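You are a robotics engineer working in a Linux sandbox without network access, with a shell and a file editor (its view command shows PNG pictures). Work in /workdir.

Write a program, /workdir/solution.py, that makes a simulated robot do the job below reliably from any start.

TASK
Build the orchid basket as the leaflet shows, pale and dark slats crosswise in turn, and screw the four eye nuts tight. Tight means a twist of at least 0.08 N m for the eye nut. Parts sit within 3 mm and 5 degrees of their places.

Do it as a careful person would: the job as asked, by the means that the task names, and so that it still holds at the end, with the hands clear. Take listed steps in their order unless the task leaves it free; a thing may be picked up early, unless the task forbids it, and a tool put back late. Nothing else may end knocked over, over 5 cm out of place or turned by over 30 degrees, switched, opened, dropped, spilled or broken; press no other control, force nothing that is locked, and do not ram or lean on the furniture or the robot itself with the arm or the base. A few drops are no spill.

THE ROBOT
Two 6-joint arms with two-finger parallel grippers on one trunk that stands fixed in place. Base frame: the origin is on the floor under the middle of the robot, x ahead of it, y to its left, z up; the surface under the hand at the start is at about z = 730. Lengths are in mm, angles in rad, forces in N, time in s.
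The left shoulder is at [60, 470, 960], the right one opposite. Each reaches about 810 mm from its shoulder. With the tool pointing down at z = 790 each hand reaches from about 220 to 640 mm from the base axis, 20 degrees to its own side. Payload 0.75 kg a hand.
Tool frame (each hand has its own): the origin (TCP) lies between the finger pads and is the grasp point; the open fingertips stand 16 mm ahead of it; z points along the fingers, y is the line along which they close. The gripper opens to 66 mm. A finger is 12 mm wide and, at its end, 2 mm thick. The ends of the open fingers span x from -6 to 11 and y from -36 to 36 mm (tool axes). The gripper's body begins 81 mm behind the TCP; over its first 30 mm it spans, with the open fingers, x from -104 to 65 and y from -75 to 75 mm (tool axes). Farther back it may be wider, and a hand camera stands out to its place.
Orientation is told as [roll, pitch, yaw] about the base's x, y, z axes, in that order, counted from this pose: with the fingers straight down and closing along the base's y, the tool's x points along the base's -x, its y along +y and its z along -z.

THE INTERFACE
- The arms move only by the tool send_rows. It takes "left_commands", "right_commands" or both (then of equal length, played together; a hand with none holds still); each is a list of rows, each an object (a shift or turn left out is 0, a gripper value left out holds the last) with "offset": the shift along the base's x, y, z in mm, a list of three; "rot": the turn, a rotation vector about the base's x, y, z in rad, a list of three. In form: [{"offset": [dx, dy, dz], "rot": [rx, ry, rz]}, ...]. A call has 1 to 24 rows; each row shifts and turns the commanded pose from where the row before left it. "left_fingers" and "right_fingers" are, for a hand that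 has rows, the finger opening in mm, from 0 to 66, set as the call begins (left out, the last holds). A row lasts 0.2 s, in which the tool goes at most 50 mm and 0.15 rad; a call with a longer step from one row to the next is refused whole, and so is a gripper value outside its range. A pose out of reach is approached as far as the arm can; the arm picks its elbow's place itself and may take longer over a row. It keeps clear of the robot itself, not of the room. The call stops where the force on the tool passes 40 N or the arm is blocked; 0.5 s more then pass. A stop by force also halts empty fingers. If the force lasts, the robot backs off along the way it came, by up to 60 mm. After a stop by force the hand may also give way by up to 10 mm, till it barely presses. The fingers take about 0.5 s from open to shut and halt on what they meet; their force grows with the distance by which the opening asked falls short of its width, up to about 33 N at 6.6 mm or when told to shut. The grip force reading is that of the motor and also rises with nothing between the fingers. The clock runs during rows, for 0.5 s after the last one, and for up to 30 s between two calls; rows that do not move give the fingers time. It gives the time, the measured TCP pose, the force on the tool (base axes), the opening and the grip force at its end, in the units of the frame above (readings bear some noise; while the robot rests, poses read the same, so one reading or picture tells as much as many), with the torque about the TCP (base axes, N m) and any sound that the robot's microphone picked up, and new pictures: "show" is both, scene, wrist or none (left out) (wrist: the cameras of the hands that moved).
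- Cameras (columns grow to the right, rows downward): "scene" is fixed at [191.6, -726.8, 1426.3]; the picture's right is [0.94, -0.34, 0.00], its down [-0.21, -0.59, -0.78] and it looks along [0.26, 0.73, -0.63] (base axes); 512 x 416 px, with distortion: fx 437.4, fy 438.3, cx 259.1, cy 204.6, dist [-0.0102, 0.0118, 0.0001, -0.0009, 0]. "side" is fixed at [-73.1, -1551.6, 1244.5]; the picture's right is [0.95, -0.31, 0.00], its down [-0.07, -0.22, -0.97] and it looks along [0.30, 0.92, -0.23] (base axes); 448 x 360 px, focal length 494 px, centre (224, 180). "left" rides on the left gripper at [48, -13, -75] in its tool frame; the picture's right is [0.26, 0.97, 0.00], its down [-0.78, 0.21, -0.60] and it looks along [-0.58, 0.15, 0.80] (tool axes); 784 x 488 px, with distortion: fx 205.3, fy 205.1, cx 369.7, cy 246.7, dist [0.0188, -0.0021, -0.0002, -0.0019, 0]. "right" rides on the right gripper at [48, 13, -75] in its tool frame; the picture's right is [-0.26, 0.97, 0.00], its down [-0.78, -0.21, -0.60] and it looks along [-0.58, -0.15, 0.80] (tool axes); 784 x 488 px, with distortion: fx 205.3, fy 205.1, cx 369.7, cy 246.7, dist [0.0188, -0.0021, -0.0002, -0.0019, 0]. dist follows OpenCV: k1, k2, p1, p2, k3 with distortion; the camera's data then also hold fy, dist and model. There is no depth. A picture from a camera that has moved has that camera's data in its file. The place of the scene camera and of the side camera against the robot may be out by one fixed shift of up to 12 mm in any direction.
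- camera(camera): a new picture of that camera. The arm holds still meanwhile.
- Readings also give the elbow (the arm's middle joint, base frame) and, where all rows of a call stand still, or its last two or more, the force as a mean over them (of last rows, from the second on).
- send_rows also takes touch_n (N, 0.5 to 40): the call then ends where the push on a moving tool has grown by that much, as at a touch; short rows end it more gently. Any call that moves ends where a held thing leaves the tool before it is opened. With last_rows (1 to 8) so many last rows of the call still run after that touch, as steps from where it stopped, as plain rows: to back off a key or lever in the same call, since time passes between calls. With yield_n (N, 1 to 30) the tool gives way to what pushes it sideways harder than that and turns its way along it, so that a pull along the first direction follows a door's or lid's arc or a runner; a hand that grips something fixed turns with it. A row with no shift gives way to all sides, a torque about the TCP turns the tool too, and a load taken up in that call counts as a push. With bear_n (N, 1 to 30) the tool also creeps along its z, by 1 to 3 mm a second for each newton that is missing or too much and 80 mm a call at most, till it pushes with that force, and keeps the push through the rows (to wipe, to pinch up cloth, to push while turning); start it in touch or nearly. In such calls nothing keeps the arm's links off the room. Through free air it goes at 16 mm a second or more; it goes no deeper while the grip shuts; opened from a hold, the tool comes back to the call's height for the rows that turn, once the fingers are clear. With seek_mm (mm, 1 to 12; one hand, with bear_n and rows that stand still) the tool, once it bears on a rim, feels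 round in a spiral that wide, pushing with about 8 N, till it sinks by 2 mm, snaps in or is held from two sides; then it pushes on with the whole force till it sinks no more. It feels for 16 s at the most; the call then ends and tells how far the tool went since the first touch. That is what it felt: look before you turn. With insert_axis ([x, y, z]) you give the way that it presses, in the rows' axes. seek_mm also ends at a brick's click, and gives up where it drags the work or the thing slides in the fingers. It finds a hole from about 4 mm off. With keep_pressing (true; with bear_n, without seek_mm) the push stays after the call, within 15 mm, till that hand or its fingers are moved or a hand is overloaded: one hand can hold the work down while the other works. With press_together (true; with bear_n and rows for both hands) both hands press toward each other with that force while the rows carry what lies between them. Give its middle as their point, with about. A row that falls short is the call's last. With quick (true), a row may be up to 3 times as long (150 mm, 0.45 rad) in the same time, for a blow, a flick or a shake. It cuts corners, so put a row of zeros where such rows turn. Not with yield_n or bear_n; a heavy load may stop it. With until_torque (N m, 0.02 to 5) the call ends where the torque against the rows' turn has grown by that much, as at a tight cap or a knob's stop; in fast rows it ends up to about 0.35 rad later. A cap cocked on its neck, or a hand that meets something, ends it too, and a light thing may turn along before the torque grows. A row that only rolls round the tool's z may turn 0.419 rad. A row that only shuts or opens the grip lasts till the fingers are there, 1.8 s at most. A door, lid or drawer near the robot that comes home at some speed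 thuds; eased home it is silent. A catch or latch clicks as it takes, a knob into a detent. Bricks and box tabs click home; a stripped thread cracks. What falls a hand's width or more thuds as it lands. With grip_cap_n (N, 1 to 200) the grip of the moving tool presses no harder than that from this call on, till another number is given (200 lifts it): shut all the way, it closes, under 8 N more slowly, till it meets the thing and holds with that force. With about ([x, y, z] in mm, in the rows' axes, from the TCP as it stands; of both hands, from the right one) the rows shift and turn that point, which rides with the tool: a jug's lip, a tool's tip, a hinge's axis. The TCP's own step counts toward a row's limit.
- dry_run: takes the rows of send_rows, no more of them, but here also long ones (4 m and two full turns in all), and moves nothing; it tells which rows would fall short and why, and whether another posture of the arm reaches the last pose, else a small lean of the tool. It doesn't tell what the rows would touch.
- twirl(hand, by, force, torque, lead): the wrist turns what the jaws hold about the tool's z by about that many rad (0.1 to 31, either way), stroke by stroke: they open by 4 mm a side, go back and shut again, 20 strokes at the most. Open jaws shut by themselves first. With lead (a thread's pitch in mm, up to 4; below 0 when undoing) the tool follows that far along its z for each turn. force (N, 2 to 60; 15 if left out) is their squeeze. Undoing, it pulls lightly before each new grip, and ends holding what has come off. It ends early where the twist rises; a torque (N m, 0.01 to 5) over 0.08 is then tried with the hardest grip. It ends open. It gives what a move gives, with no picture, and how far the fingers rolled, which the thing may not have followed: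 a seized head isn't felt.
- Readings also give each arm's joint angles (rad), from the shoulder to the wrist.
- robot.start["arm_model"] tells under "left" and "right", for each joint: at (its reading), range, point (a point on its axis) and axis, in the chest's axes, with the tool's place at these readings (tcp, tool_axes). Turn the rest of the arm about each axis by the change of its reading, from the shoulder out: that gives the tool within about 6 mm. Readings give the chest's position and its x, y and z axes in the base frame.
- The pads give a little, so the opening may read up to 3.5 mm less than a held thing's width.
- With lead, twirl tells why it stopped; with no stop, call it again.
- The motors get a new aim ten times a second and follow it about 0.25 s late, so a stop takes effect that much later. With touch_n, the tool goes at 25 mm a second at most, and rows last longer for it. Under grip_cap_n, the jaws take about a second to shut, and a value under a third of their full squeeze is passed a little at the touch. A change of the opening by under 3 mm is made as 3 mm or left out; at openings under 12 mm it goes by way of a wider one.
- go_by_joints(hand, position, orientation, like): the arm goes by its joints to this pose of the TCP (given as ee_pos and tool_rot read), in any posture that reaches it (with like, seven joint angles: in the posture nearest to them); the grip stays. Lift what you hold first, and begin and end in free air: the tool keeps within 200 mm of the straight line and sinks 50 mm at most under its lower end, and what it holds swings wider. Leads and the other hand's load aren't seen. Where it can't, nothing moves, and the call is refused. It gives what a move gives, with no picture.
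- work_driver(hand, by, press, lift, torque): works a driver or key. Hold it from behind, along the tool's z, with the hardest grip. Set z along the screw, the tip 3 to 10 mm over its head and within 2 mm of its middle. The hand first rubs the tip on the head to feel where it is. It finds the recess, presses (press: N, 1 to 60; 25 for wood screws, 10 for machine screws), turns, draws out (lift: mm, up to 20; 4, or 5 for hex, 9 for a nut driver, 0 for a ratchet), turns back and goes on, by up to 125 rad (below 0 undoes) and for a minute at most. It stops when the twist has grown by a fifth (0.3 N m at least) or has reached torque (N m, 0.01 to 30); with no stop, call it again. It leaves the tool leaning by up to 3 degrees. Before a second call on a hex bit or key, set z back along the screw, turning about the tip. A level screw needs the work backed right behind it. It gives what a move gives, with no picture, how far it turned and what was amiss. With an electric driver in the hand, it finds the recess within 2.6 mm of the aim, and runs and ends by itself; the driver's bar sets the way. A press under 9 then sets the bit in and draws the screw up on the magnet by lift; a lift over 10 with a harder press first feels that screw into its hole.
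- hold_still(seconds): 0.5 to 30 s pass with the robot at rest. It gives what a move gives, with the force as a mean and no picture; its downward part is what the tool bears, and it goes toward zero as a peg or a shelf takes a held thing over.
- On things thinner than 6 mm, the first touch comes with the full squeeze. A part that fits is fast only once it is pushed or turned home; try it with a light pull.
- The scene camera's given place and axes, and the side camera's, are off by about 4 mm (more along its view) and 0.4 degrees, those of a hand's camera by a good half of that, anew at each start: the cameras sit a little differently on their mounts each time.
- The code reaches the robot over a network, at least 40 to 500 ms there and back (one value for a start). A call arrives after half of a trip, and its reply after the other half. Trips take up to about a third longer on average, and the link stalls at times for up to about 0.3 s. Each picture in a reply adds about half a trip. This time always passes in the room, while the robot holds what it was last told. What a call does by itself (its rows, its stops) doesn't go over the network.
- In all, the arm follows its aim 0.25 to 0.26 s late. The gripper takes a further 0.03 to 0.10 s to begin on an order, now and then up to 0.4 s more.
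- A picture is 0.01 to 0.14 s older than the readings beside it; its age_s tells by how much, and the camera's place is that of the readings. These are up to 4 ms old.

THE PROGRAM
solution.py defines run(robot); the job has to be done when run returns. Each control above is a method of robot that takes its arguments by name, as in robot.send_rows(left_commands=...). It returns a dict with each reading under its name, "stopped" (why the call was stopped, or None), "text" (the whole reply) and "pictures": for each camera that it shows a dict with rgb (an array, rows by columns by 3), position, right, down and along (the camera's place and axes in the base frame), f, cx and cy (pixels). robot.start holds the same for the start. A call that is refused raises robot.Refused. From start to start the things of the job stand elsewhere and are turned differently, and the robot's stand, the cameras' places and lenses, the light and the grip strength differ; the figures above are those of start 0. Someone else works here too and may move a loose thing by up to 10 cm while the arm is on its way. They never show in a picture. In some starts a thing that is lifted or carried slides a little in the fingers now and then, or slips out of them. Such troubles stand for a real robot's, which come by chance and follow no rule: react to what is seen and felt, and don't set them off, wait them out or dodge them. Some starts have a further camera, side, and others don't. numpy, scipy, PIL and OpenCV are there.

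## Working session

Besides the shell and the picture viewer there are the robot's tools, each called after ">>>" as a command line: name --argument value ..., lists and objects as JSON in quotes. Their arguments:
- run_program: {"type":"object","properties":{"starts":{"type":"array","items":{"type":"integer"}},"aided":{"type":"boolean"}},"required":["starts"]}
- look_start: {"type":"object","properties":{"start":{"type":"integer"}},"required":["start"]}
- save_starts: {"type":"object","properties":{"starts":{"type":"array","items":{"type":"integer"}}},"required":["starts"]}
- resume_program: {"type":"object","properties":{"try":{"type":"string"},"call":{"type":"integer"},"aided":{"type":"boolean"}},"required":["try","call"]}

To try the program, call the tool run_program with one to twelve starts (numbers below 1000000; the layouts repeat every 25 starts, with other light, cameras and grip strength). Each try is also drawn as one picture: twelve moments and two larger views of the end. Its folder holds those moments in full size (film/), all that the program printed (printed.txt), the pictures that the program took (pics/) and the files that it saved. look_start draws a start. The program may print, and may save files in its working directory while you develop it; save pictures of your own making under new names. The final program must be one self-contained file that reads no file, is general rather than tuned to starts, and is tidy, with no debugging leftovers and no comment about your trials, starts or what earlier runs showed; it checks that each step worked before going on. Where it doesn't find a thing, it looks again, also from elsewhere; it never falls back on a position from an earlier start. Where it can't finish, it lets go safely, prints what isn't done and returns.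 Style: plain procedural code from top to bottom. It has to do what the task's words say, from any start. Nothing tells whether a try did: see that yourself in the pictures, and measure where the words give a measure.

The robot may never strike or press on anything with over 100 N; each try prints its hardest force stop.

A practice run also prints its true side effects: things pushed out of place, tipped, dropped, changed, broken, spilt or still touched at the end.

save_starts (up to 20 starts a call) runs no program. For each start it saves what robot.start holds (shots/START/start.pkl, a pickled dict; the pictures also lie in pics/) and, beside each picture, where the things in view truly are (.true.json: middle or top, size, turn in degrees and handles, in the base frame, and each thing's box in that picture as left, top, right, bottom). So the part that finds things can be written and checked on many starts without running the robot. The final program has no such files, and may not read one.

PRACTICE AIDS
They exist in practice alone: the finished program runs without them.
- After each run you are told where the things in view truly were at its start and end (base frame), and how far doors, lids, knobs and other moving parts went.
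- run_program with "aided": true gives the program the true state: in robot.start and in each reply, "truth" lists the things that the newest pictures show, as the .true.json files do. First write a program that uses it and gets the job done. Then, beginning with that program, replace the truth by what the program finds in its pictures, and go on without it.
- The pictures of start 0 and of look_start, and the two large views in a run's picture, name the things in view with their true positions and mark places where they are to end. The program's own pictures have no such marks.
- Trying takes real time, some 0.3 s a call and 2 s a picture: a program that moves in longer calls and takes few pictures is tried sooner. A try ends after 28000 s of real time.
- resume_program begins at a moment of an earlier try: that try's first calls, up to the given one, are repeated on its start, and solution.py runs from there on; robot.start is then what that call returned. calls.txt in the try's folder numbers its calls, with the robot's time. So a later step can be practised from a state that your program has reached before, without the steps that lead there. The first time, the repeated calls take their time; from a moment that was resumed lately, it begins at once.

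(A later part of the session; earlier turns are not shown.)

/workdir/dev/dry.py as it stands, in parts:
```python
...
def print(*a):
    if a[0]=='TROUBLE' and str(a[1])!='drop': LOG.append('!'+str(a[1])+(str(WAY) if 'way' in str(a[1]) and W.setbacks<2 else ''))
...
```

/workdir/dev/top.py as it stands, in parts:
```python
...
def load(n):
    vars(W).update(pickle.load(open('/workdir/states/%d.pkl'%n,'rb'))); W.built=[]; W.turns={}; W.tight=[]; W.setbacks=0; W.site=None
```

```bash
cd /workdir; cat src/p5_act.py
```

```text
# ---------------------------------------------------------------- picking and placing

HOVER = shift(z=50)
PARKED = (270, 440, 980, 0.0, 0.0)
IN_HAND = {'pale': np.array([3, 0.7, 3, 0.004, 0.05, 0.006]), 'dark': np.array([3, 0.7, 3, 0.004, 0.05, 0.006]),
           'base': np.array([5, 5, 5, 0.05, 0.05, 0.05]), 'nut': np.array([2, 0.7, 0.04, 0.03, 0.15, 0.1])}
NEAR_MAT = np.array([20, 20, 0.4, 0.001, 0.001, 0.2])
PROPPED = np.array([20, 20, 1, 0.015, 0.015, 0.2])


def mirrored(hand, x, y, z, yaw, lean):
    side = 1 if hand == 'left' else -1
    return hand_pose(x, side * y, z, side * yaw, lean)


def route(hand, end):
    """A clear way from where the hand is."""
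    held, width = W.held, W.reply[hand + '_grip_width'] + 3
    beads = obstacles(held.thing) if held else obstacles()
    way = way_to(hand, tool(hand), end, width, beads, held and (held.thing.kind, held.grip))
    if not way:
        print('no way', tool(hand), end)  #D
        raise Trouble('there is no clear way')
    return way


def park(hand):
    here, end = tool(hand), mirrored(hand, *PARKED)
    if norm(here[:3, 3] - end[:3, 3]) > 25:
        way = None if W.base is None else way_to(hand, here, end, 44, obstacles())
        go(hand, *way or [raised(hand, here, 940), end])


def scenery(but):
    """The blocks that may hide this thing."""
    return loose_slats(but) + (basket() if but.kind != 'base' else [])


def sight(view, thing):
    """Corrects the pose of a thing that lies about."""
    others = scenery(thing)
    start, spread = (thing.pose, PROPPED) if is_propped(thing) else (resting(thing), NEAR_MAT)
    if thing.kind == 'nut':
        T, met = find_nut([view], *apply(start, [0, 0, 18])[:2], others)
        T = min((T, T @ rot(z=np.pi)), key=lambda T: norm(turn_of(inv(start) @ T)))
    elif thing.kind == 'base':
        T, met, _ = fit_blocks([view], start, BASE + W.built, others, spread)
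        if met < 0.58 or norm(T[:2, 3] - start[:2, 3]) > 4:
            print('wide', round(met, 2), rel(T, start))  #D
            T, met, _ = fit_basket_around([view], start, tool(view.hand)[:3, 3], others, spread)
    else:
        guesses = [start @ shift(x) for x in (0, -5, 5, -10, 10, -15, 15) if not (x and on_side(start))]
        T, met, holes = fit_slat_near(view, guesses, thing.kind, others, spread)
        met *= holes > 0.3 or on_side(start)
    print('sight', thing.kind, T[:3, 3], rel(T, thing.pose), round(met, 2))  #D
    if met < (0.45 if thing.kind == 'base' else 0.55):
        raise Trouble('a part is not where it was')
    set_pose(thing, T)


def set_pose(thing, T):
    thing.pose = T
    if thing.kind == 'base':
        W.base = T


def check_surroundings(view, T):
    """Makes sure that nothing unknown lies on the mat near T."""
    points = T[:3, 3] * [1, 1, 0] + np.moveaxis(np.mgrid[-120:121:2, -120:121:2, :1][..., 0], 0, -1) + [0, 0, MAT_Z + 7]
    pixels, eye = project(view, points), view.pose[:3, 3]
    strange = ((sample(sum(share_of(view, kind) for kind in ('pale', 'dark', 'nut')), pixels) > 0.7)
               & (sample(view.free, pixels) > 0.99) & (slant(view, points) < 1.4)
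               & (np.abs(apply(inv(W.mat), points))[..., :2] < MAT - 18).all(-1))
    nuts = [t.pose for t in W.things if t.kind == 'nut'] + [W.base @ shift(*RODS[n][:2], ROD_TOP - 7) for n in W.turns]
    known = (basket() + loose_slats() + [block('nut', pose @ shift(z=17), np.array([14, 14, 18.])) for pose in nuts]
             + [block('rod', W.base @ shift(*rod[:2], ROD_TOP / 2), np.array([1, 1, ROD_TOP / 2])) for rod in RODS])
    strange[strange] = cast_rays(eye, points[strange] - eye, [block(b.kind, b.pose, b.half + 5) for b in known])[0] == 'none'
    area = 4 * cv2.erode(strange.astype(np.uint8), np.ones((2, 2), np.uint8)).sum()
    if area: print('strange', area)  #D
    if area > 120 and W.setbacks < 2:
        raise Trouble('something has been moved')


def is_gripping(hand, size):
    return size - 4.5 < W.reply[hand + '_grip_width'] < size + 2.5


def check_held(view):
    """Finds how the thing now sits in the fingers."""
    held, thing = W.held, W.held.thing
    if not is_gripping(held.hand, held.grasp.size):
        print(F(held.hand))  #D
        raise Trouble('a part has slipped out')
    here = tool(held.hand)
    T, spread, others = here @ held.first, IN_HAND[thing.kind], scenery(thing)
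    if thing.kind == 'nut':
        T, met = fit_nut([nut_patch(view, T, [])], T, spread, axes=here)
    elif thing.kind == 'base':
        T, met, _ = fit_blocks([view], T, BASE, others, spread, FAR[1:])
    else:
        guesses = [here @ held.grip] + [T @ shift(x, 0, z) for z in (0, -4) for x in (0, -4, 4, -8, 8, -12, 12) if not on_side(held.origin)]
        T, met, _ = fit_slat_near(view, guesses, thing.kind, others, spread, here)
    print('held', thing.kind, rel(inv(here) @ T, held.first), round(met, 2), F(held.hand))  #D
    if met < 0.45:
        raise Trouble('a part sits askew in the fingers')
    thing.pose, held.grip = T, inv(here) @ T


def pick(hand, thing, grasp):
    """Takes a thing up after a last look at it from close by; tells whether this grasp still suited it."""
    print('== pick', hand, thing.kind, thing.pose[:3, 3], 'lean', grasp.lean, grasp.tool[:3, 3])  #D
    park(HANDS[hand == 'left'])
    view = look(hand, *route(hand, HOVER @ thing.pose @ grasp.tool), fingers=grasp.width)
    for attempt in range(3):
        before = thing.pose @ grasp.tool
        sight(view, thing)
        T = thing.pose @ grasp.tool
        check_surroundings(view, T)
        if norm(turn_of(inv(before) @ T)) > 0.5 or not can_work(hand, T, grasp.width, obstacles(thing), -2):
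            print('REPLAN')  #D
            go(hand, shift(z=30) @ tool(hand), speed=20)
            return False
        if attempt and norm(T[:3, 3] - before[:3, 3]) < 2:
            break
        settle(hand, shift(z=20) @ T, 0.6 if grasp.size < 10 else 1)
        view = look(hand)
    step_to(hand, T)
    miss = apply(inv(tool(hand)), T[:3, 3])
    set_fingers(hand, 0)
    grip = shift(miss[0], 0, miss[2]) @ inv(grasp.hold)
    print('closed', miss, rel(tool(hand), T), F(hand))  #D
    if not is_gripping(hand, grasp.size):
        set_fingers(hand, grasp.width)
        raise Trouble('the fingers have missed a part')
    W.held = SimpleNamespace(hand=hand, thing=thing, grasp=grasp, grip=grip, first=grip, origin=thing.pose)
    outward = shift(x=overhang(thing)) @ T
    go(hand, *[shift(z=20) @ T, shift(z=20) @ outward] if overhang(thing) else [], HOVER @ outward, speed=25)
    return True


def put_back():
    """Sets the held thing down where it came from, or else at a free place."""
    held, hand, thing = W.held, W.held.hand, W.held.thing
    thing.pose = held.origin
    beads, places = obstacles(thing), [] if overhang(thing) or is_propped(thing) else [held.origin]
    if thing.kind != 'base':
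        places += free_places(thing, beads, np.r_[heading(thing), np.arange(8) * np.pi / 4])
    place = next((place for place in places if can_work(hand, place @ held.grasp.hold, held.grasp.width, beads, -2)), held.origin)
    go(hand, raised(hand, tool(hand), tool(hand)[2, 3] + 20), speed=10)
    go(hand, *route(hand, HOVER @ place @ held.grasp.hold), speed=25)
    set_down(place @ held.grasp.hold)
    set_pose(thing, place)


def release(hand, width):
    """Opens the fingers, draws them out from under a slat that leans on one, and lifts them; gives the view from there."""
    T, W.held = tool(hand), None
    set_fingers(hand, width)
    if abs(T[2, 1]) > 0.6:
        T = T @ shift(z=-25)
        go(hand, T, speed=10)
    return look(hand, HOVER @ T, speed=25)


def set_down(T):
    """Lowers the held thing, with the hand over T, till it is on the mat however it has slid."""
    held = W.held
    if held.thing.kind == 'nut':
        beads = placed(T @ held.grip, nut_beads())
        T = shift(z=MAT_Z - (beads[:, 2] - beads[:, 3]).min()) @ T
    else:
        T = shift(z=(T @ inv(held.grasp.hold))[2, 3] - (T @ held.grip)[2, 3]) @ T
    settle(held.hand, shift(z=16) @ T, 1.5)
    step_to(held.hand, T)
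    print('down', rel(tool(held.hand), T), F(held.hand))  #D


def put(T, place, width):
    """Carries the held thing till the hand is over T, and leaves it on the mat at this place."""
    hand, thing = W.held.hand, W.held.thing
    print('== put', place[:3, 3], round(yaw_of(place), 2))  #D
    view = look(hand, *route(hand, HOVER @ T), speed=20 if thing.kind == 'base' else 35)
    set_pose(thing, thing.pose)
    check_held(view)
    check_surroundings(view, place)
    set_down(T)
    set_pose(thing, place)
    sight(release(hand, width), thing)


def move_thing(thing, plan):
    hand, grasp, place = plan
    if pick(hand, thing, grasp):
        put(place @ grasp.hold, place, grasp.width)


# ---------------------------------------------------------------- fitting slats

HOLES = np.array([[-HOLE, 0, -SLAT[2]], [HOLE, 0, -SLAT[2]]])


def seat_for(grasp):
    """The next slat's seat in the base's frame, turned so that the left hand can best bring it there."""
    seat, beads = SEATS[len(W.built)].pose, obstacles()
    height = max(0, ROD_TOP + 31 - seat[2, 3])
    fitting = [T for T in (seat, seat @ rot(z=np.pi))
               if all(is_clear('left', shift(z=z) @ W.base @ T @ grasp.tool, grasp.width, beads, 3) for z in (height - 20, height + 20))
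               and reachable('left', W.base @ T @ grasp.tool, 3)]
    if not fitting:
        raise Trouble('the basket is out of reach')
    return min(fitting, key=lambda T: abs(joints_for('left', W.base @ T @ grasp.tool)[5]))


def seat_gaps(views, seat):
    """How high the ends of a slat stand over this seat, and how well a slat fits there."""
    pose = W.base @ seat.pose
    T, met, _ = fit_blocks(views, pose, [block(seat.kind, shift())], basket() + loose_slats(), 
                           np.array([0.5, 0.5, 4, 0.01, 0.04, 0.004]), NEAR, pose)
    gaps = apply(inv(pose) @ T, HOLES) - HOLES
    print('seated', gaps.ravel(), round(met, 2))  #D
    return gaps[:, 2], met


def fit_slat(slat, grasp):
    """Threads the slat onto its pins or rods and lowers it into its seat."""
    seat = seat_for(grasp)
    if not pick('left', slat, grasp):
        return
    print('== slat', len(W.built))  #D
    held, tips = W.held, (PIN_TOP if len(W.built) < 2 else ROD_TOP) + SLAT[2] - seat[2, 3]

    def over(height):
        return W.base @ shift(z=height) @ seat @ shift(x=aside) @ inv(held.grip)

    def is_threaded():
        step_to('left', over(tips - 3))
        print('lag', tool('left')[2, 3] - over(tips - 3)[2, 3], F('left')[0])  #D
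        if tool('left')[2, 3] - over(tips - 3)[2, 3] > 3:
            return False
        step_to('left', over(max(tips - 9, 0)))
        view = look('left')
        try:
            check_held(view)
            sight(view, base_thing())
        except Trouble:
            return False
        gaps = apply(inv(W.base @ seat) @ slat.pose, HOLES) - HOLES
        print('gaps', gaps[:, :2].ravel(), gaps[:, 2] - tips)  #D
        return gaps[:, 2].max() < max(tips - 4.5, 2.5) and np.abs(gaps[:, :2]).max() < 3

    for aside in (0, 1, -1, 0):
        beads, above = obstacles(slat), W.base @ shift(z=tips + 24) @ seat @ grasp.tool
        above = next((T for T in (above @ shift(y=22), above @ shift(y=-40)) if is_clear('left', T, 20, beads, 12)), above)
        view = look('left', *route('left', above), speed=35)
        check_held(view)
        sight(view, base_thing())
        check_surroundings(view, W.base)
        slid = inv(grasp.tool) @ inv(held.grip)
        if abs(slid[2, 3]) > 7 or norm(turn_of(slid)) > 0.2:
            raise Trouble('a slat has slid in the fingers')
        settle('left', over(tips + 12), 1.5, apply(held.grip, HOLES))
        settle('left', over(tips + 4), 0.4, apply(held.grip, HOLES))
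        if is_threaded():
            break
        print('MISS', len(W.built))  #D
        go('left', shift(z=33) @ tool('left'), speed=10)
    else:
        raise Trouble('a slat does not go on')
    W.held, W.things = None, [t for t in W.things if t is not slat]
    low = next((z for z in np.arange(1, tips - 9, 2) if is_clear('left', over(z), grasp.width, beads, 4)), None)
    if low is not None:
        go('left', over(low), speed=12)
        print('lowered', low, rel(tool('left'), over(low)), F('left'))  #D
    gaps, met = seat_gaps([release('left', grasp.width)], SEATS[len(W.built)])
    if met < 0.4 or gaps.max() > 6:
        raise Trouble('a slat is not in its seat')
    W.built.append(SEATS[len(W.built)])


# ---------------------------------------------------------------- fitting nuts

FIRST_ROLL, LAST_ROLL, FORK, FREE_TURNING, TIGHT, PRESS = -2.6, 2.7, 10., 44.5, 0.24, 4.
LIFTED = np.array([3, 3, 3, 0.03, 0.03, 0.03])


def rod_top(rod):
    return apply(W.base, RODS[rod] + [0, 0, ROD_TOP])


def over_rod(rod, height, roll, point=(0, 0, 0)):
    """The hand upright, with its wrist at this roll and this point of the tool so high over the rod."""
    T = hand_pose(*rod_top(rod) + [0, 0, height + point[2]])
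    T = T @ rot(z=roll - joints_for('left', T)[5])
    return shift(*rod_top(rod) + [0, 0, height] - apply(T, point)) @ T


def roll_to(roll, step, **options):
    """Rolls the left wrist to this angle; tells whether it went all the way."""
    angle = roll - read_joints('left')[5]
    count = int(abs(angle) / step) + 1
    if send('left', [W.command['left'] @ rot(z=angle * (k + 1) / count) for k in range(count)], **options):
        return True
    stay('left')
    return False


def has_caught(rod):
    """Tells by a light pull whether the thread has caught the held nut, so that the basket comes along."""
    def rod_in_tool():
        T = fit_blocks([look('left')], W.base, BASE + W.built, [], LIFTED)[0]
        return apply(inv(tool('left')) @ T, RODS[rod] + [0, 0, ROD_TOP])

    before, T = rod_in_tool(), tool('left')
    go('left', shift(z=9) @ T, speed=5, rest=2)
    drift, rise = rod_in_tool() - before, tool('left')[2, 3] - T[2, 3]
    print('pull', tool('left')[:3, 3] - T[:3, 3], drift, F('left'))  #D
    step_to('left', T)
    return drift[2] < max(2, 0.5 * rise)


def start_nut(nut, grasp):
    """Sets a standing nut on a bare rod and gives it its first turn."""
    rod = max(set(range(4)) - set(W.turns), key=lambda n: norm(rod_top(n) - SHOULDER['left']))
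    if not pick('left', nut, grasp):
        return
    print('== start nut', rod)  #D
    held = W.held

    def over(height):
        return over_rod(rod, height, FIRST_ROLL, held.grip[:3, 3])

    def gap_in(view):
        check_held(view)
        sight(view, base_thing())
        print('nut gap', nut.pose[:3, 3] - rod_top(rod), nut.pose[:3, 2])  #D
        return nut.pose[:3, 3] - rod_top(rod)

    for attempt in range(4):
        gap_in(look('left', *route('left', over(25) @ shift(x=-12)), speed=35))
        if held.grip[2, 2] > -np.cos(0.12) or norm(held.grip[:3, 3] - held.first[:3, 3]) > 2:
            raise Trouble('a nut has slid in the fingers')
        settle('left', over(12), 1.5, [held.grip[:3, 3]])
        settle('left', over(5), 0.4, [held.grip[:3, 3]])
        step_to('left', over(-4))
        print('lag', tool('left')[2, 3] - over(-4)[2, 3], F('left')[0])  #D
        gap = gap_in(look('left'))
        if norm(gap[:2]) < 1.8 and gap[2] < 0.5 and roll_to(LAST_ROLL, 0.25) and has_caught(rod):
            break
        print('MISS nut')  #D
        go('left', shift(z=25) @ tool('left'), speed=10)
    else:
        raise Trouble('a nut does not go on')
    W.held, W.things, W.turns[rod] = None, [t for t in W.things if t is not nut], LAST_ROLL - FIRST_ROLL
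    set_fingers('left', 40)
    go('left', over_rod(rod, 67, LAST_ROLL), speed=20)


def sight_nut_on(view, rod):
    """The wrist's roll, near its present one, at which the fingers are in line with the ring of the nut on this rod."""
    sight(view, base_thing())
    T, met = find_nut_on([view], rod)
    print('nut on', rod, T[:3, 3] - rod_top(rod), T[:3, 2], round(yaw_of(T), 2), round(met, 2), 'turned', round(W.turns[rod], 1))  #D
    if met < 0.55 or norm((T[:3, 3] - rod_top(rod))[:2]) > 3.5:
        raise Trouble('a nut is not on its rod')
    roll = read_joints('left')[5]
    return roll + wrap(joints_for('left', T @ COLLAR_GRIP)[5] - roll, np.pi)


def straddle(rod, view, height):
    """Brings the open fingers down on both sides of the ring."""
    T = over_rod(rod, height, sight_nut_on(view, rod))
    gap = inv(T) @ tool('left')
    print('straddle', rel(tool('left'), T))  #D
    if norm(gap[:2, 3]) > 1.2 or abs(gap[2, 3]) > 2 or abs(yaw_of(gap)) > 0.15:
        settle('left', T, 0.7)
    return T


def run_down(rod, view):
    """Spins the nut down to near the slat, half a turn at a time, with the fingers as a loose fork around its ring."""
    while W.turns[rod] < FREE_TURNING - 0.3:
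        straddle(rod, view, 29)
        first, play = read_joints('left')[5], (FORK - 2 * RING_WIRE) / 15
        set_fingers('left', FORK)
        free = roll_to(min(first + FREE_TURNING - W.turns[rod] + play, LAST_ROLL), 0.25, until_torque=0.12)
        turned = max(0, read_joints('left')[5] - first - play)
        W.turns[rod] = W.turns[rod] + turned if free else FREE_TURNING
        print(' turn', round(W.turns[rod], 2), F('left'), free)  #D
        set_fingers('left', 40)
        roll = read_joints('left')[5] - play
        roll_to(roll - np.pi * (roll > 0), 0.3)
        view = look('left')
    return view


def pull_tight(rod, view):
    """Turns the clamped nut in small steps till the twist has risen, or the basket turns along; tells whether it did."""
    T = straddle(rod, view, 27)
    set_fingers('left', 0)
    if not is_gripping('left', 2 * RING_WIRE):
        print(F('left'))  #D
        raise Trouble('the fingers have missed a nut')
    yaw, twists = yaw_of(W.base), [0]
    step_to('left', shift(z=-PRESS) @ T)
    while read_joints('left')[5] < LAST_ROLL:
        before = read_joints('left')[5]
        roll_to(before + 0.15, 0.2)
        W.turns[rod] += read_joints('left')[5] - before
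        twists.append(W.reply['left_torque'][2])
        sight(look('left'), base_thing())
        print(' step', round(W.turns[rod], 2), F('left'), 'yaw', round(wrap(yaw_of(W.base) - yaw), 3))  #D
        if np.mean(twists[-2:]) > TIGHT or abs(wrap(yaw_of(W.base) - yaw)) > 0.04:
            return True
    return False


def tighten(rod):
    """Screws the nut on this rod down till it is tight."""
    print('== tighten', rod)  #D
    park('right')
    view = run_down(rod, look('left', *route('left', over_rod(rod, 67, LAST_ROLL - np.pi)), fingers=40))
    while not pull_tight(rod, view):
        if W.turns[rod] > 2.5 * FREE_TURNING:
            raise Trouble('a nut does not come tight')
        set_fingers('left', 40)
        roll_to(read_joints('left')[5] - np.pi, 0.3)
        view = look('left')
    W.tight.append(rod)
    set_fingers('left', 40)
    sight_nut_on(look('left', over_rod(rod, 67, read_joints('left')[5]), speed=20), rod)
```

```bash
cd /workdir; cat src/p6_job.py
```

```text
# ---------------------------------------------------------------- the job

SURVEY = ((330, 420, 960, 0.0, 0.0), (490, 400, 930, 0.2, 0.25), (420, 330, 920, 1.3, -0.3), (400, 260, 970, -1.7, 0.1),
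          (480, 170, 960, -0.3, 0.3), (400, 60, 960, -0.9, 0.15), (300, 110, 990, 0.1, -0.1))


def begin(robot):
    W.robot, W.reply = robot, robot.start
    W.calls = W.shots = 0  #D
    W.errors = {hand: np.zeros(15) for hand in HANDS}
    W.cast = {hand: (0, 0) for hand in HANDS}
    W.command = {hand: read_pose(hand) for hand in HANDS}
    W.lag = {hand: np.zeros(6) for hand in HANDS}
    W.trim = {hand: np.zeros(6) for hand in HANDS}
    W.built, W.turns, W.tight, W.things = [], {}, [], []
    W.held = W.mat = W.base = W.site = None
    W.calibrated, W.setbacks = False, 0


def survey():
    views = []
    for hand in HANDS:
        park(hand)
    for hand in HANDS[::-1]:
        views += [look(hand, mirrored(hand, *place), fingers=66) for place in SURVEY[::-1]]
        go(hand, mirrored(hand, *PARKED))
    return views


def is_sited():
    return bool(W.built) or is_workable(W.base) and not is_propped(base_thing())


def take_stock():
    """Looks the whole mat over and finds how far the basket has got and where all loose parts are."""
    views = survey()
    if not W.calibrated:
        W.calibrated = calibrate(views) < 0.8
        if not W.calibrated:
            raise Trouble('the cameras do not agree')
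        find_mat(views)
    W.things = []
    find_basket(views)
    if len(W.built) < len(SEATS):
        seat = SEATS[len(W.built)]
        gaps, met = seat_gaps(nearest_views(views, W.base @ seat.pose), seat)
        if met > 0.5 and np.abs(gaps).max() < 5:
            W.built.append(seat)
    else:
        for rod in set(range(4)) - set(W.tight):
            met = find_nut_on(views, rod)[1]
            print('rod', rod, met)  #D
            if met > 0.45:
                W.turns.setdefault(rod, FREE_TURNING)
            else:
                W.turns.pop(rod, None)
    find_things(views)
    if not is_sited():
        choose_site()


def bring_or_use(kind, use):
    """Uses a thing of this kind if the left hand can take it as it lies, else moves one to where it can."""
    things = sorted((t for t in W.things if t.kind == kind), key=lambda t: (needs_turning(t), t.pose[1, 3]))
    if not things:
        raise Trouble('a part is missing')
    if kind != 'nut' and W.setbacks < 4:
        things = [t for t in things if not needs_turning(t)] or things
    things = things[W.setbacks // 2 % len(things):] + things[:W.setbacks // 2 % len(things)]
    for thing in (t for t in things if not is_propped(t) and not is_covered(t)):
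        grasps = islice(usable('left', thing.pose, working_grasps(thing), obstacles(thing), 2), 2)
        for grasp in sorted(grasps, key=lambda grasp: abs(joints_for('left', thing.pose @ grasp.tool)[5])):
            if not needs_turning(thing):
                return use(thing, grasp)
            plan = (plan_standing if kind == 'nut' else plan_tipping)(thing, grasp)
            if plan:
                return pick('left', thing, grasp) and put(*plan, 44 if kind == 'nut' else 20)
    move = plan_any(things[::-1])
    if not move:
        raise Trouble('no part of the kind needed can be taken')
    move_thing(*move)


def clear_site():
    things, propped = in_the_way(W.site), is_propped(base_thing())
    move = plan_any(things) if things else plan_base_move()
    if not move:
        raise Trouble('the site cannot be cleared')
    move_thing(*move)
    if propped and not things:
        take_stock()


def next_step():
    if is_sited():
        W.site = W.base
    move = plan_any([t for t in W.things if is_propped(t)])
    if move:
        move_thing(*move)
        take_stock()
    elif not is_sited():
        clear_site()
    elif len(W.built) < len(SEATS):
        bring_or_use(SEATS[len(W.built)].kind, fit_slat)
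    elif len(W.turns) > len(W.tight):
        tighten(min(set(W.turns) - set(W.tight)))
    else:
        bring_or_use('nut', start_nut)


def withdraw():
    """Puts back what a hand still holds, and parks both hands."""
    for hand in HANDS:
        stay(hand)
        width = W.reply[hand + '_grip_width']
        if W.held and W.held.hand == hand:
            if width > 2.5:
                put_back()
            width, W.held = W.held.grasp.width, None
        if tool(hand)[2, 3] < 930:
            set_fingers(hand, max(width, 24))
            go(hand, shift(z=40) @ tool(hand), speed=15)


def progress():
    return len(W.built) + len(W.turns) + len(W.tight)


def run(robot):
    begin(robot)
    best = 0
    while len(W.tight) < 4 and W.setbacks < 8:
        try:
            withdraw()
            take_stock()
            idle = 0
            while len(W.tight) < 4:
                next_step()
                idle += 1
                if progress() > best:
                    best, idle, W.setbacks = progress(), 0, 0
                if idle > 12:
                    raise Trouble('the parts cannot be brought within reach')
        except (Trouble, robot.Refused) as trouble:
            W.setbacks += 1
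            print('TROUBLE', trouble, W.calls)  #D
    try:
        withdraw()
        for hand in HANDS:
            park(hand)
    except (Trouble, robot.Refused):
        pass
    print('Done' if len(W.tight) == 4 else 'Not done', len(W.built), W.turns, W.tight)
```

```bash
cd /workdir; for s in 52 58 61 62; do echo "=== $s"; grep -n -E "TROUBLE|STOP|MISS|SOUND|REPLAN|^== (tighten|start)|^site|Not done" runs/029_start$s/log.txt | head -60; done
```

```text
=== 52
59:site [364.05 331.39] 5
64:site [363.52 375.39] 5
935:== start nut 3
955:== tighten 3
1159:== start nut 1
1178:== tighten 1
1404:== start nut 2
1423:== tighten 2
1616:== start nut 0
1635:== tighten 0
1735:TROUBLE the hand is held off its place 1419
1773:== tighten 0
1778:TROUBLE a nut is not on its rod 1445
1814:== tighten 0
1819:TROUBLE a nut is not on its rod 1472
1855:== tighten 0
1860:TROUBLE a nut is not on its rod 1499
1896:== tighten 0
1901:TROUBLE a nut is not on its rod 1526
1937:== tighten 0
1942:TROUBLE a nut is not on its rod 1553
1978:== tighten 0
1983:TROUBLE a nut is not on its rod 1580
2019:== tighten 0
2024:TROUBLE a nut is not on its rod 1607
2027:Not done 16 {3: np.float64(47.75200000000001), 1: np.float64(48.348), 2: np.float64(46.99600000000002), 0: np.float64(44.487)} [3, 1, 2]
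=== 58
59:site [369.47 367.53] 4
661:TROUBLE a part is not where it was 463
710:TROUBLE a part is not where it was 491
815:TROUBLE a part is not where it was 557
863:TROUBLE a part is not where it was 585
911:TROUBLE a part is not where it was 613
959:TROUBLE a part is not where it was 641
1007:TROUBLE a part is not where it was 669
1249:== start nut 3
1269:== tighten 3
1477:== start nut 1
1496:== tighten 1
1587:TROUBLE the hand is held off its place 1168
1627:== tighten 1
1632:TROUBLE a part is not where it was 1194
1672:== tighten 1
1680:TROUBLE there is no clear way 1217
1720:== tighten 1
1728:TROUBLE there is no clear way 1240
1768:== tighten 1
1776:TROUBLE there is no clear way 1263
1816:== tighten 1
1824:TROUBLE there is no clear way 1286
1864:== tighten 1
1872:TROUBLE there is no clear way 1309
1912:== tighten 1
1917:TROUBLE a part is not where it was 1333
1919:Not done 16 {3: np.float64(47.921000000000035), 1: np.float64(44.495999999999995)} [3]
=== 61
59:site [375.99 372.  ] 5
118:TROUBLE a part is not where it was 53
173:site [376.34 416.  ] 3
206:TROUBLE a part is not where it was 93
261:site [376.34 416.  ] 2
270:TROUBLE a part is not where it was 121
325:site [376.34 416.  ] 2
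334:TROUBLE a part is not where it was 149
389:site [376.34 416.  ] 2
398:TROUBLE a part is not where it was 177
453:site [376.34 416.  ] 2
462:TROUBLE a part is not where it was 205
517:site [376.34 416.  ] 2
526:TROUBLE a part is not where it was 233
581:site [376.34 416.  ] 2
590:TROUBLE a part is not where it was 261
593:Not done 0 {} []
=== 62
59:site [375.6  323.01] 4
266:MISS 2
282:MISS 2
954:== start nut 3
958:TROUBLE a part has slipped out 667
963:TROUBLE the hand is held off its place 675
968:TROUBLE the hand is held off its place 682
1030:== start nut 3
1050:== tighten 3
1143:TROUBLE the hand is held off its place 859
1193:TROUBLE there is no clear way 885
1235:STOP 909 stopped in row 6 (left hand): the force on the tool passed its limit at 66 N (the readings are from after the stop); the commanded pose is now the measured one
1236:TROUBLE a move was stopped 909
1278:STOP 933 stopped in row 4 (left hand): the force on the tool passed its limit at 60 N (the readings are from after the stop); the commanded pose is now the measured one
1279:TROUBLE a move was stopped 933
1324:TROUBLE a part is not where it was 958
1373:TROUBLE there is no clear way 981
1418:TROUBLE a part is not where it was 1006
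1467:TROUBLE there is no clear way 1030
1469:Not done 16 {} []
```

View /workdir/start0/pics/000_scene.png

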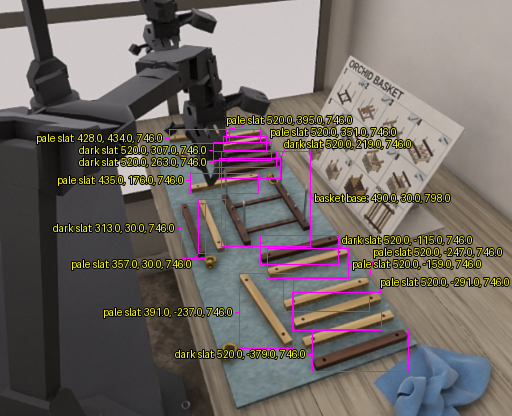

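```bash
cd /workdir; sed -n '1690,1780p' runs/029_start52/log.txt | cut -c1-220
```

```text
straddle [  1.7    0.36   2.04  -5.56   2.89 142.7 ]
  settle [0.58 0.14 0.22] [ 3.21  0.82 -1.58 -3.35 -0.16  1.  ]
 turn 33.71 (array([-4.1,  0.9,  3.3]), array([ 0.06, -0.18,  0.  ]), 10.0, 0.9) True
[v319 call 1369 t=2365 cpu=105]
sight base [352.57 364.36 738.92] [-0.08  0.02  0.07  0.18 -0.15 -0.51] 0.77
nut on 0 [ 0.08  0.54 -5.85] [-0.01 -0.01  1.  ] 0.73 0.82 turned 33.7
straddle [  1.75   0.36   2.38  -7.54   1.7  134.15]
  settle [ 0.17 -0.47 -0.22] [-1.23  2.21 -1.11 -0.97  0.25 -3.47]
 turn 36.96 (array([-3.9,  0.5,  3.2]), array([ 0.04, -0.17, -0.02]), 10.4, 0.9) True
[v320 call 1376 t=2378 cpu=105]
sight base [353.02 364.16 738.93] [ 0.15  0.47  0.   -0.07  0.07 -1.6 ] 0.77
nut on 0 [ 0.09  0.67 -6.34] [-0.01 -0.01  1.  ] 0.76 0.82 turned 37.0
straddle [  1.9    1.11   2.38  -5.77   3.73 160.05]
  settle [ 0.08 -0.22  0.04] [-3.16 -1.14  0.98  3.24 -1.97 -7.97]
 turn 40.24 (array([-2.4,  1.1,  1.4]), array([ 0.05, -0.16,  0.  ]), 10.4, 0.6) True
[v321 call 1383 t=2391 cpu=106]
sight base [352.97 364.15 738.96] [ 0.01 -0.05  0.04 -0.34 -0.21 -0.68] 0.77
nut on 0 [ 0.09  0.54 -6.64] [-0.01 -0.01  1.  ] -2.38 0.81 turned 40.2
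straddle [  1.54   0.83   2.04  -5.72   3.79 168.27]
  settle [ 0.53 -0.23  0.41] [ 0.82  0.11 -1.7  -2.14  0.46 -3.54]
 turn 43.52 (array([-4. ,  0.6,  0.4]), array([-0.03, -0.1 ,  0.07]), 10.0, 1.4) True
[v322 call 1390 t=2405 cpu=106]
sight base [352.96 364.05 738.69] [ 0.1  -0.01 -0.27  0.82  0.9   2.7 ] 0.76
nut on 0 [-0.14  0.37 -6.79] [-0.01 -0.01  1.  ] -2.4 0.84 turned 43.5
straddle [  0.91   0.82   1.58  -7.61   1.58 138.87]
  settle [-0.13 -0.63 -0.04] [-2.57 -0.14  0.32 -0.23 -0.33 -6.51]
 turn 44.49 (array([-3.1,  0.8,  1.7]), array([-0.09, -0.2 ,  0.07]), 10.2, 1.6) True
[v323 call 1397 t=2416 cpu=107]
sight base [352.63 363.24 738.22] [ 0.84 -0.24 -0.48 -0.37 -4.37 -1.55] 0.73
nut on 0 [-0.06 -0.03 -5.64] [0.01 0.   1.  ] -0.11 0.82 turned 44.5
straddle [ -1.67   0.53  -0.51   0.96  -9.08 111.85]
hop refused
hop refused
  settle [-1.51  1.82 -4.06] [11.9  12.52  5.07 -6.76 -6.12 48.12]
hop refused
hop refused
  settle [-4.87 -2.49 -2.96] [ -22.84   -0.49   13.16   13.34   -2.35 6166.94]
hop refused
hop refused
  settle [-3.31 -1.7  -2.55] [ -11.33   -5.89   16.54    3.25  -14.03 6170.83]
hop refused
hop refused
  settle [-3.4  -2.55 -1.96] [ -16.72   -6.58   14.64    5.58  -10.29 6172.95]
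hop refused
  settle [16.4   2.51 12.05] [  71.54   33.58  -81.03  -79.2   110.12 2998.34]
TROUBLE the hand is held off its place 1419
  go left [305.93 445.71 936.32] [-0.06 -0.26  2.28 -0.08  1.12 -0.12] [ 9.83 -0.8  -0.22]
  go left [270. 440. 980.] [-0.16 -0.45  2.28 -0.01  1.29 -0.12] [34.74  2.45  1.63]
  go right [ 300. -110.  990.] [0.95 0.3  1.41 0.03 1.52 0.99] [-1.79  0.42 -0.46]
[v324 call 1425 t=2522 cpu=107]
  go right [400. -60. 960.] [ 0.89  0.54  1.13 -0.06  1.35 -0.06] [ 1.81 -0.62  1.59]
[v325 call 1426 t=2527 cpu=107]
  go right [ 480. -170.  960.] [ 0.67  0.39  1.4  -0.18  1.1   0.36] [-0.56  1.87  1.32]
[v326 call 1427 t=2530 cpu=107]
  go right [ 400. -260.  970.] [ 0.52  0.15  1.69  0.04  1.3  -1.26] [ 0.03 -0.42  1.7 ]
[v327 call 1429 t=2536 cpu=107]
  go right [ 420. -330.  920.] [0.23 0.2  1.83 0.27 1.18 1.34] [ 0.25  0.22 -1.77]
[v328 call 1431 t=2545 cpu=107]
  go right [ 490. -400.  930.] [ 0.22  0.19  1.79 -0.18  0.96  0.43] [ 0.98  0.67 -2.49]
[v329 call 1432 t=2550 cpu=107]
  go right [ 330. -420.  960.] [ 0.19 -0.21  2.15 -0.06  1.24  0.15] [0.18 0.58 0.58]
[v330 call 1433 t=2553 cpu=107]
  go right [ 270. -440.  980.] [ 0.15 -0.45  2.28 -0.06  1.34  0.11] [0.03 2.44 0.61]
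  go left [300. 110. 990.] [-0.96  0.3   1.4  -0.09  1.46 -1.01] [29.43 -3.63  0.72]
[v331 call 1435 t=2559 cpu=107]
  go left [400.  60. 960.] [-0.89  0.54  1.13 -0.01  1.3   0.05] [16.88  2.99  5.62]
[v332 call 1436 t=2562 cpu=107]
  go left [480. 170. 960.] [-0.67  0.39  1.4   0.11  1.05 -0.38] [ -8.88 -30.95   0.11]
[v333 call 1437 t=2564 cpu=107]
  go left [400. 260. 970.] [-0.52  0.15  1.69 -0.1   1.24  1.24] [  61.36 -108.36   -8.65]
[v334 call 1439 t=2567 cpu=108]
  go left [420. 330. 920.] [-0.23  0.19  1.83 -0.33  1.13 -1.35] [  61.99 -105.47    8.66]
[v335 call 1441 t=2576 cpu=108]
  go left [490. 400. 930.] [-0.22  0.19  1.79  0.12  0.91 -0.44] [  13.2  -151.11   -6.66]
[v336 call 1442 t=2578 cpu=108]
  go left [330. 420. 960.] [-0.2  -0.21  2.14 -0.01  1.19 -0.16] [  16.98 -150.45  -16.53]
[v337 call 1443 t=2581 cpu=108]
  go left [270. 440. 980.] [-0.16 -0.45  2.28 -0.01  1.29 -0.12] [  18.38 -150.82  -16.44]
basket [350.88 365.39 738.98] [ 0.   -0.01  1.  ] 0.6955266955266955
rod 0 0.670252577478891
nut [153.   357.89 749.8 ] [-0.34  0.9  -0.26] 0.23 0.19205053
nut [259.3  428.02 739.  ] [-0.  0.  1.] 0.74 0.18733132
nut [447.   578.   749.22] [ 0.97  0.   -0.24] 0.0 0.31403628
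== tighten 0
  go left [287.43 445.03 925.  ] [-0.12 -0.32  2.37 -0.01  1.07 -0.44] [  17.24 -149.9   -16.27]
[v338 call 1445 t=2604 cpu=126]
sight base [350.88 364.85 738.66] [ 0.53  0.06 -0.34 -1.66 -2.41 -1.54] 0.76
nut on 0 [-0.01 -0.01 -4.5 ] [0. 0. 1.] -1.69 0.0 turned 44.5
TROUBLE a nut is not on its rod 1445
  go left [304.87 295.41 948.83] [-0.46 -0.04  2.03 -0.27  1.26 -2.61] [ 8.51 -4.09 -0.67]
  go left [270. 440. 980.] [-0.16 -0.45  2.28 -0.01  1.29 -0.12] [ 15.09 -20.9    2.37]
```

```bash
cd /workdir; sed -n '1545,1690p' runs/029_start58/log.txt | cut -c1-220 | grep -v "^  go"
```

```text
  settle [ 0.45  0.34 -0.3 ] [ 0.64  1.22 -0.6   0.9  -1.39  2.49]
 turn 30.51 (array([-5.,  1.,  2.]), array([ 0.01,  0.06, -0.01]), 10.5, 0.6) True
[v318 call 1125 t=2223 cpu=209]
sight base [368.26 356.24 739.06] [ 0.05 -0.15  0.21 -0.23 -0.45  1.55] 0.67
nut on 1 [ 0.19 -0.09 -5.18] [-0.01 -0.01  1.  ] 0.73 0.78 turned 30.5
straddle [  0.09   0.37   3.21  -7.39   4.67 166.8 ]
  settle [-0.23 -0.1  -0.25] [-0.33 -0.15  1.26  0.04 -1.07 -3.31]
 turn 33.8 (array([-3.3,  1.4,  1.7]), array([ 0.02, -0.23,  0.01]), 10.1, 1.1) True
[v319 call 1132 t=2236 cpu=210]
sight base [367.81 356.17 739.04] [ 0.1  -0.45 -0.02  0.24  0.29  2.06] 0.69
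nut on 1 [ 0.32 -0.12 -5.52] [-0.01 -0.01  1.  ] 0.71 0.78 turned 33.8
straddle [  0.51   0.65   3.73  -9.34   4.63 141.46]
  settle [-0.21  0.34 -0.37] [ 0.7  -0.82  2.72  0.31 -3.27  0.24]
 turn 37.06 (array([-2.3,  0.8,  1.2]), array([ 0.03, -0.1 ,  0.05]), 10.5, 0.8) True
[v320 call 1139 t=2250 cpu=210]
sight base [367.55 356.18 738.81] [ 0.01 -0.25 -0.23  0.08  0.07  2.34] 0.7
nut on 1 [ 0.22 -0.16 -5.88] [-0.01 -0.01  1.  ] 0.73 0.79 turned 37.1
straddle [  0.92   0.28   4.    -5.54   5.81 166.92]
  settle [0.63 0.54 0.17] [ 2.54  3.64 -6.01 -2.14  6.48 -2.06]
  settle [-0.37  0.28 -0.36] [ 0.22 -1.03  2.97  0.79 -2.77  5.97]
 turn 40.34 (array([-2.4,  0.8,  1.7]), array([ 0.03, -0.11,  0.01]), 10.1, 0.8) True
[v321 call 1148 t=2266 cpu=211]
sight base [366.11 355.52 738.89] [ 0.76 -1.39  0.08 -0.13 -0.08  1.95] 0.67
nut on 1 [ 0.02 -0.29 -6.11] [-0.   -0.01  1.  ] -2.42 0.79 turned 40.3
straddle [  0.61   0.4    4.17  -7.44   5.62 157.94]
  settle [-0.13 -0.52 -0.52] [-1.66  0.97  0.65  0.6  -1.13 -2.76]
 turn 43.63 (array([2.3, 0.3, 4.6]), array([-0.03,  0.32,  0.08]), 10.1, 0.5) True
[v322 call 1155 t=2277 cpu=211]
sight base [365.86 355.44 738.95] [ 0.1  -0.25  0.06 -0.11 -0.01  2.36] 0.7
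nut on 1 [-0.03 -0.41 -6.22] [-0.01 -0.01  1.  ] 0.71 0.77 turned 43.6
straddle [  1.86  -0.22   3.86  -4.99   2.7  159.6 ]
  settle [-0.22  0.07 -0.76] [ 0.81  1.36  1.01 -1.59 -1.09  7.53]
 turn 44.5 (array([-0.4, -1. ,  2.8]), array([ 0.03, -0.06, -0.01]), 9.8, 0.1) True
[v323 call 1162 t=2287 cpu=211]
sight base [365.85 354.71 739.2 ] [ 0.72  0.04  0.24  0.77  0.89 -2.33] 0.71
nut on 1 [ 0.66 -0.23 -5.46] [ 0.   -0.01  1.  ] -0.18 0.83 turned 44.5
straddle [-2.87 -0.31  2.99 -2.54 -8.3  62.19]
hop refused
  settle [ 2.6  -2.27 -5.  ] [ -31.4    -0.51   21.66   60.8   -16.55 6223.45]
hop refused
hop refused
  settle [ 9.79 -1.87 12.05] [ -20.63  -65.05   54.4    47.06  -88.09 1793.01]
TROUBLE the hand is held off its place 1168
[v324 call 1174 t=2314 cpu=212]
[v325 call 1175 t=2319 cpu=212]
[v326 call 1176 t=2322 cpu=212]
[v327 call 1178 t=2328 cpu=212]
[v328 call 1180 t=2336 cpu=212]
[v329 call 1181 t=2341 cpu=212]
[v330 call 1182 t=2343 cpu=212]
[v331 call 1184 t=2347 cpu=212]
[v332 call 1185 t=2350 cpu=212]
[v333 call 1186 t=2353 cpu=212]
[v334 call 1188 t=2356 cpu=212]
[v335 call 1190 t=2362 cpu=212]
[v336 call 1191 t=2366 cpu=213]
[v337 call 1192 t=2369 cpu=213]
basket [367.38 361.53 739.88] [ 0.   -0.01  1.  ] 0.6446028513238289
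rod 0 0.0
rod 1 0.835119930697109
rod 2 0.0
nut [ 317.49 -283.59  749.18] [-0.6  -0.77 -0.23] 0.89 0.4012763
nut [ 319.39 -175.1   749.27] [ 0.96 -0.14 -0.23] 0.86 0.4039996
nut [469.   538.   749.22] [ 0.97  0.   -0.24] 0.0 0.13310607
== tighten 1
[v338 call 1194 t=2391 cpu=230]
wide 0.0 [0. 0. 0. 0. 0. 0.]
sight base [367.38 361.53 739.  ] [0. 0. 0. 0. 0. 0.] 0.0
TROUBLE a part is not where it was 1194
[v339 call 1198 t=2402 cpu=230]
[v340 call 1199 t=2406 cpu=230]
[v341 call 1200 t=2409 cpu=230]
[v342 call 1202 t=2415 cpu=231]
[v343 call 1204 t=2423 cpu=231]
[v344 call 1205 t=2428 cpu=231]
[v345 call 1206 t=2431 cpu=231]
[v346 call 1208 t=2434 cpu=231]
[v347 call 1209 t=2437 cpu=231]
[v348 call 1210 t=2440 cpu=231]
[v349 call 1212 t=2442 cpu=231]
[v350 call 1214 t=2448 cpu=231]
[v351 call 1215 t=2453 cpu=231]
[v352 call 1216 t=2455 cpu=231]
basket [367.61 363.14 739.5 ] [ 0.   -0.01  1.  ] 0.575968992248062
rod 0 0.0
rod 1 0.8255746684405754
rod 2 0.0
nut [ 317.68 -283.46  749.28] [-0.6  -0.77 -0.23] 0.89 0.40015873
nut [ 319.53 -175.05  749.31] [ 0.96 -0.15 -0.23] 0.86 0.40048257
nut [504.86 214.22 749.03] [-0.63  0.74 -0.23] 0.26 0.15242405
nut [521.23 507.11 749.16] [-0.92 -0.32 -0.24] 0.26 0.14553453
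== tighten 1
no way [[  -0.81   -0.46    0.36  302.4 ]
 [  -0.38    0.88    0.27  527.81]
 [  -0.44    0.08   -0.89 1000.57]
 [   0.      0.      0.      1.  ]] [[ -0.95  -0.32   0.   441.59]
 [ -0.32   0.95   0.   433.1 ]
 [  0.     0.    -1.   925.  ]
 [  0.     0.     0.     1.  ]]
TROUBLE there is no clear way 1217
[v353 call 1221 t=2488 cpu=253]
[v354 call 1222 t=2492 cpu=253]
[v355 call 1223 t=2495 cpu=253]
[v356 call 1225 t=2501 cpu=253]
```

```bash
cd /workdir; sed -n '1395,1445p' runs/029_start52/calls.txt | cut -c1-200; python3 - <<'E'
import pickle,numpy as np
for n in (322,323,331,334,337,338,339):
    d=pickle.load(open('runs/029_start52/v%03d.pkl'%n,'rb'))
    print(n,d['h'],d['st']['left_joint angles'],d['st']['left_ee_pos'], d['state']['command']['left'][:3,3])
import glob
d=pickle.load(open(glob.glob('shots/*/start.pkl')[0],'rb'))
for j in d['arm_model']['left']['joints'] if isinstance(d['arm_model']['left'],dict) and 'joints' in d['arm_model']['left'] else [d['arm_model']['left']]: print(j)
E
```

```text
1395 2412.5 s send_rows
1396 2415.7 s send_rows
1397 2415.9 s camera
1398 2418.0 s send_rows
1399 2419.8 s send_rows
1400 2421.6 s send_rows
1401 2427.4 s send_rows
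1402 2433.0 s send_rows
1403 2436.7 s send_rows
1404 2442.6 s send_rows
1405 2448.1 s send_rows
1406 2451.9 s send_rows
1407 2457.7 s send_rows
1408 2463.2 s send_rows
1409 2467.0 s send_rows
1410 2472.8 s send_rows
1411 2478.3 s send_rows
1412 2482.1 s send_rows
1413 2487.9 s send_rows
1414 2493.4 s send_rows
1415 2497.2 s send_rows
1416 2501.6 s go_by_joints
1417 2506.0 s send_rows
1418 2508.6 s send_rows
1419 2510.8 s send_rows
1420 2511.7 s go_by_joints
1421 2512.9 s send_rows
1422 2514.7 s send_rows
1423 2515.6 s go_by_joints
1424 2517.2 s send_rows
1425 2522.2 s send_rows
1426 2526.7 s send_rows
1427 2529.8 s send_rows
1428 2535.5 s send_rows
1429 2536.5 s send_rows
1430 2542.2 s send_rows
1431 2545.2 s send_rows
1432 2549.9 s send_rows
1433 2552.8 s send_rows
1434 2554.3 s send_rows
1435 2559.3 s send_rows
1436 2562.4 s send_rows
1437 2564.4 s send_rows
1438 2566.3 s send_rows
1439 2567.3 s send_rows
1440 2573.1 s send_rows
1441 2576.0 s send_rows
1442 2578.2 s send_rows
1443 2581.1 s send_rows
1444 2582.6 s send_rows
1445 2604.1 s send_rows
322 left [0.131, -0.22, 0.0, 2.436, 0.002, 0.904, 0.719] [294.6, 438.7, 885.9] [295.91439446 438.48051355 886.44155169]
323 left [0.134, -0.218, 0.0, 2.436, 0.003, 0.904, 3.004] [294.0, 438.2, 885.2] [295.56060393 438.1083879  886.17583756]
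331 left [0.897, 0.295, 0.0, 1.41, -3.026, -1.395, -2.114] [322.7, 104.2, 991.1] [298.50550885  97.86337774 995.09775051]
334 left [0.653, 0.415, 0.0, 1.335, -3.053, -1.194, -3.054] [454.9, 147.5, 961.0] [402.11452915 252.78058793 987.52965519]
337 left [0.518, 0.164, 0.0, 1.782, -2.948, -1.41, -0.789] [342.0, 265.9, 944.9] [335.00028896 414.60345168 970.05503105]
338 left [0.464, 0.024, 0.0, 2.1, -2.855, -1.175, -0.572] [300.1, 291.4, 910.1] [294.53004296 440.25839819 923.02748954]
339 right [0.173, -0.421, 0.0, 2.248, -3.061, -1.292, -2.737] [280.9, 415.7, 983.1] [276.78666625 436.1419274  987.45681723]
{'at': [1.04091, 0.15254, 0.0, 1.33657, 0.0007, 1.6647, 1.04074], 'range': [[-3.05433, 3.05433], [-1.81514, 1.22173], [0.0, 0.0], [0.03491, 3.10669], [-3.05433, 3.05433], [-1.8326, 2.19911], [-3.05433, 3.05433]], 'point': [[60.0, 470.0, -48.0], [60.0, 470.0, 0.0], [60.0, 470.0, 0.0], [112.8, 379.9, 287.5], [213.5, 207.9, 303.8], [263.9, 121.9, 312.0], [263.2, 123.0, 207.2]], 'axis': [[0.0, 0.0, -1.0], [0.8629, 0.5054, 0.0], [0.0, 0.0, 0.0], [0.8629, 0.5054, 0.0], [-0.5037, 0.86, -0.0816], [0.8629, 0.5054, -0.0006], [0.0067, -0.0103, 0.9999]], 'slides': [False, False, False, False, False, False, False], 'tcp': [262.6, 123.9, 112.2], 'tool_axes': [[-1.0, -0.0006, 0.0059], [-0.0006, 0.9999, 0.0103], [-0.0059, 0.0103, -0.9999]]}
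```

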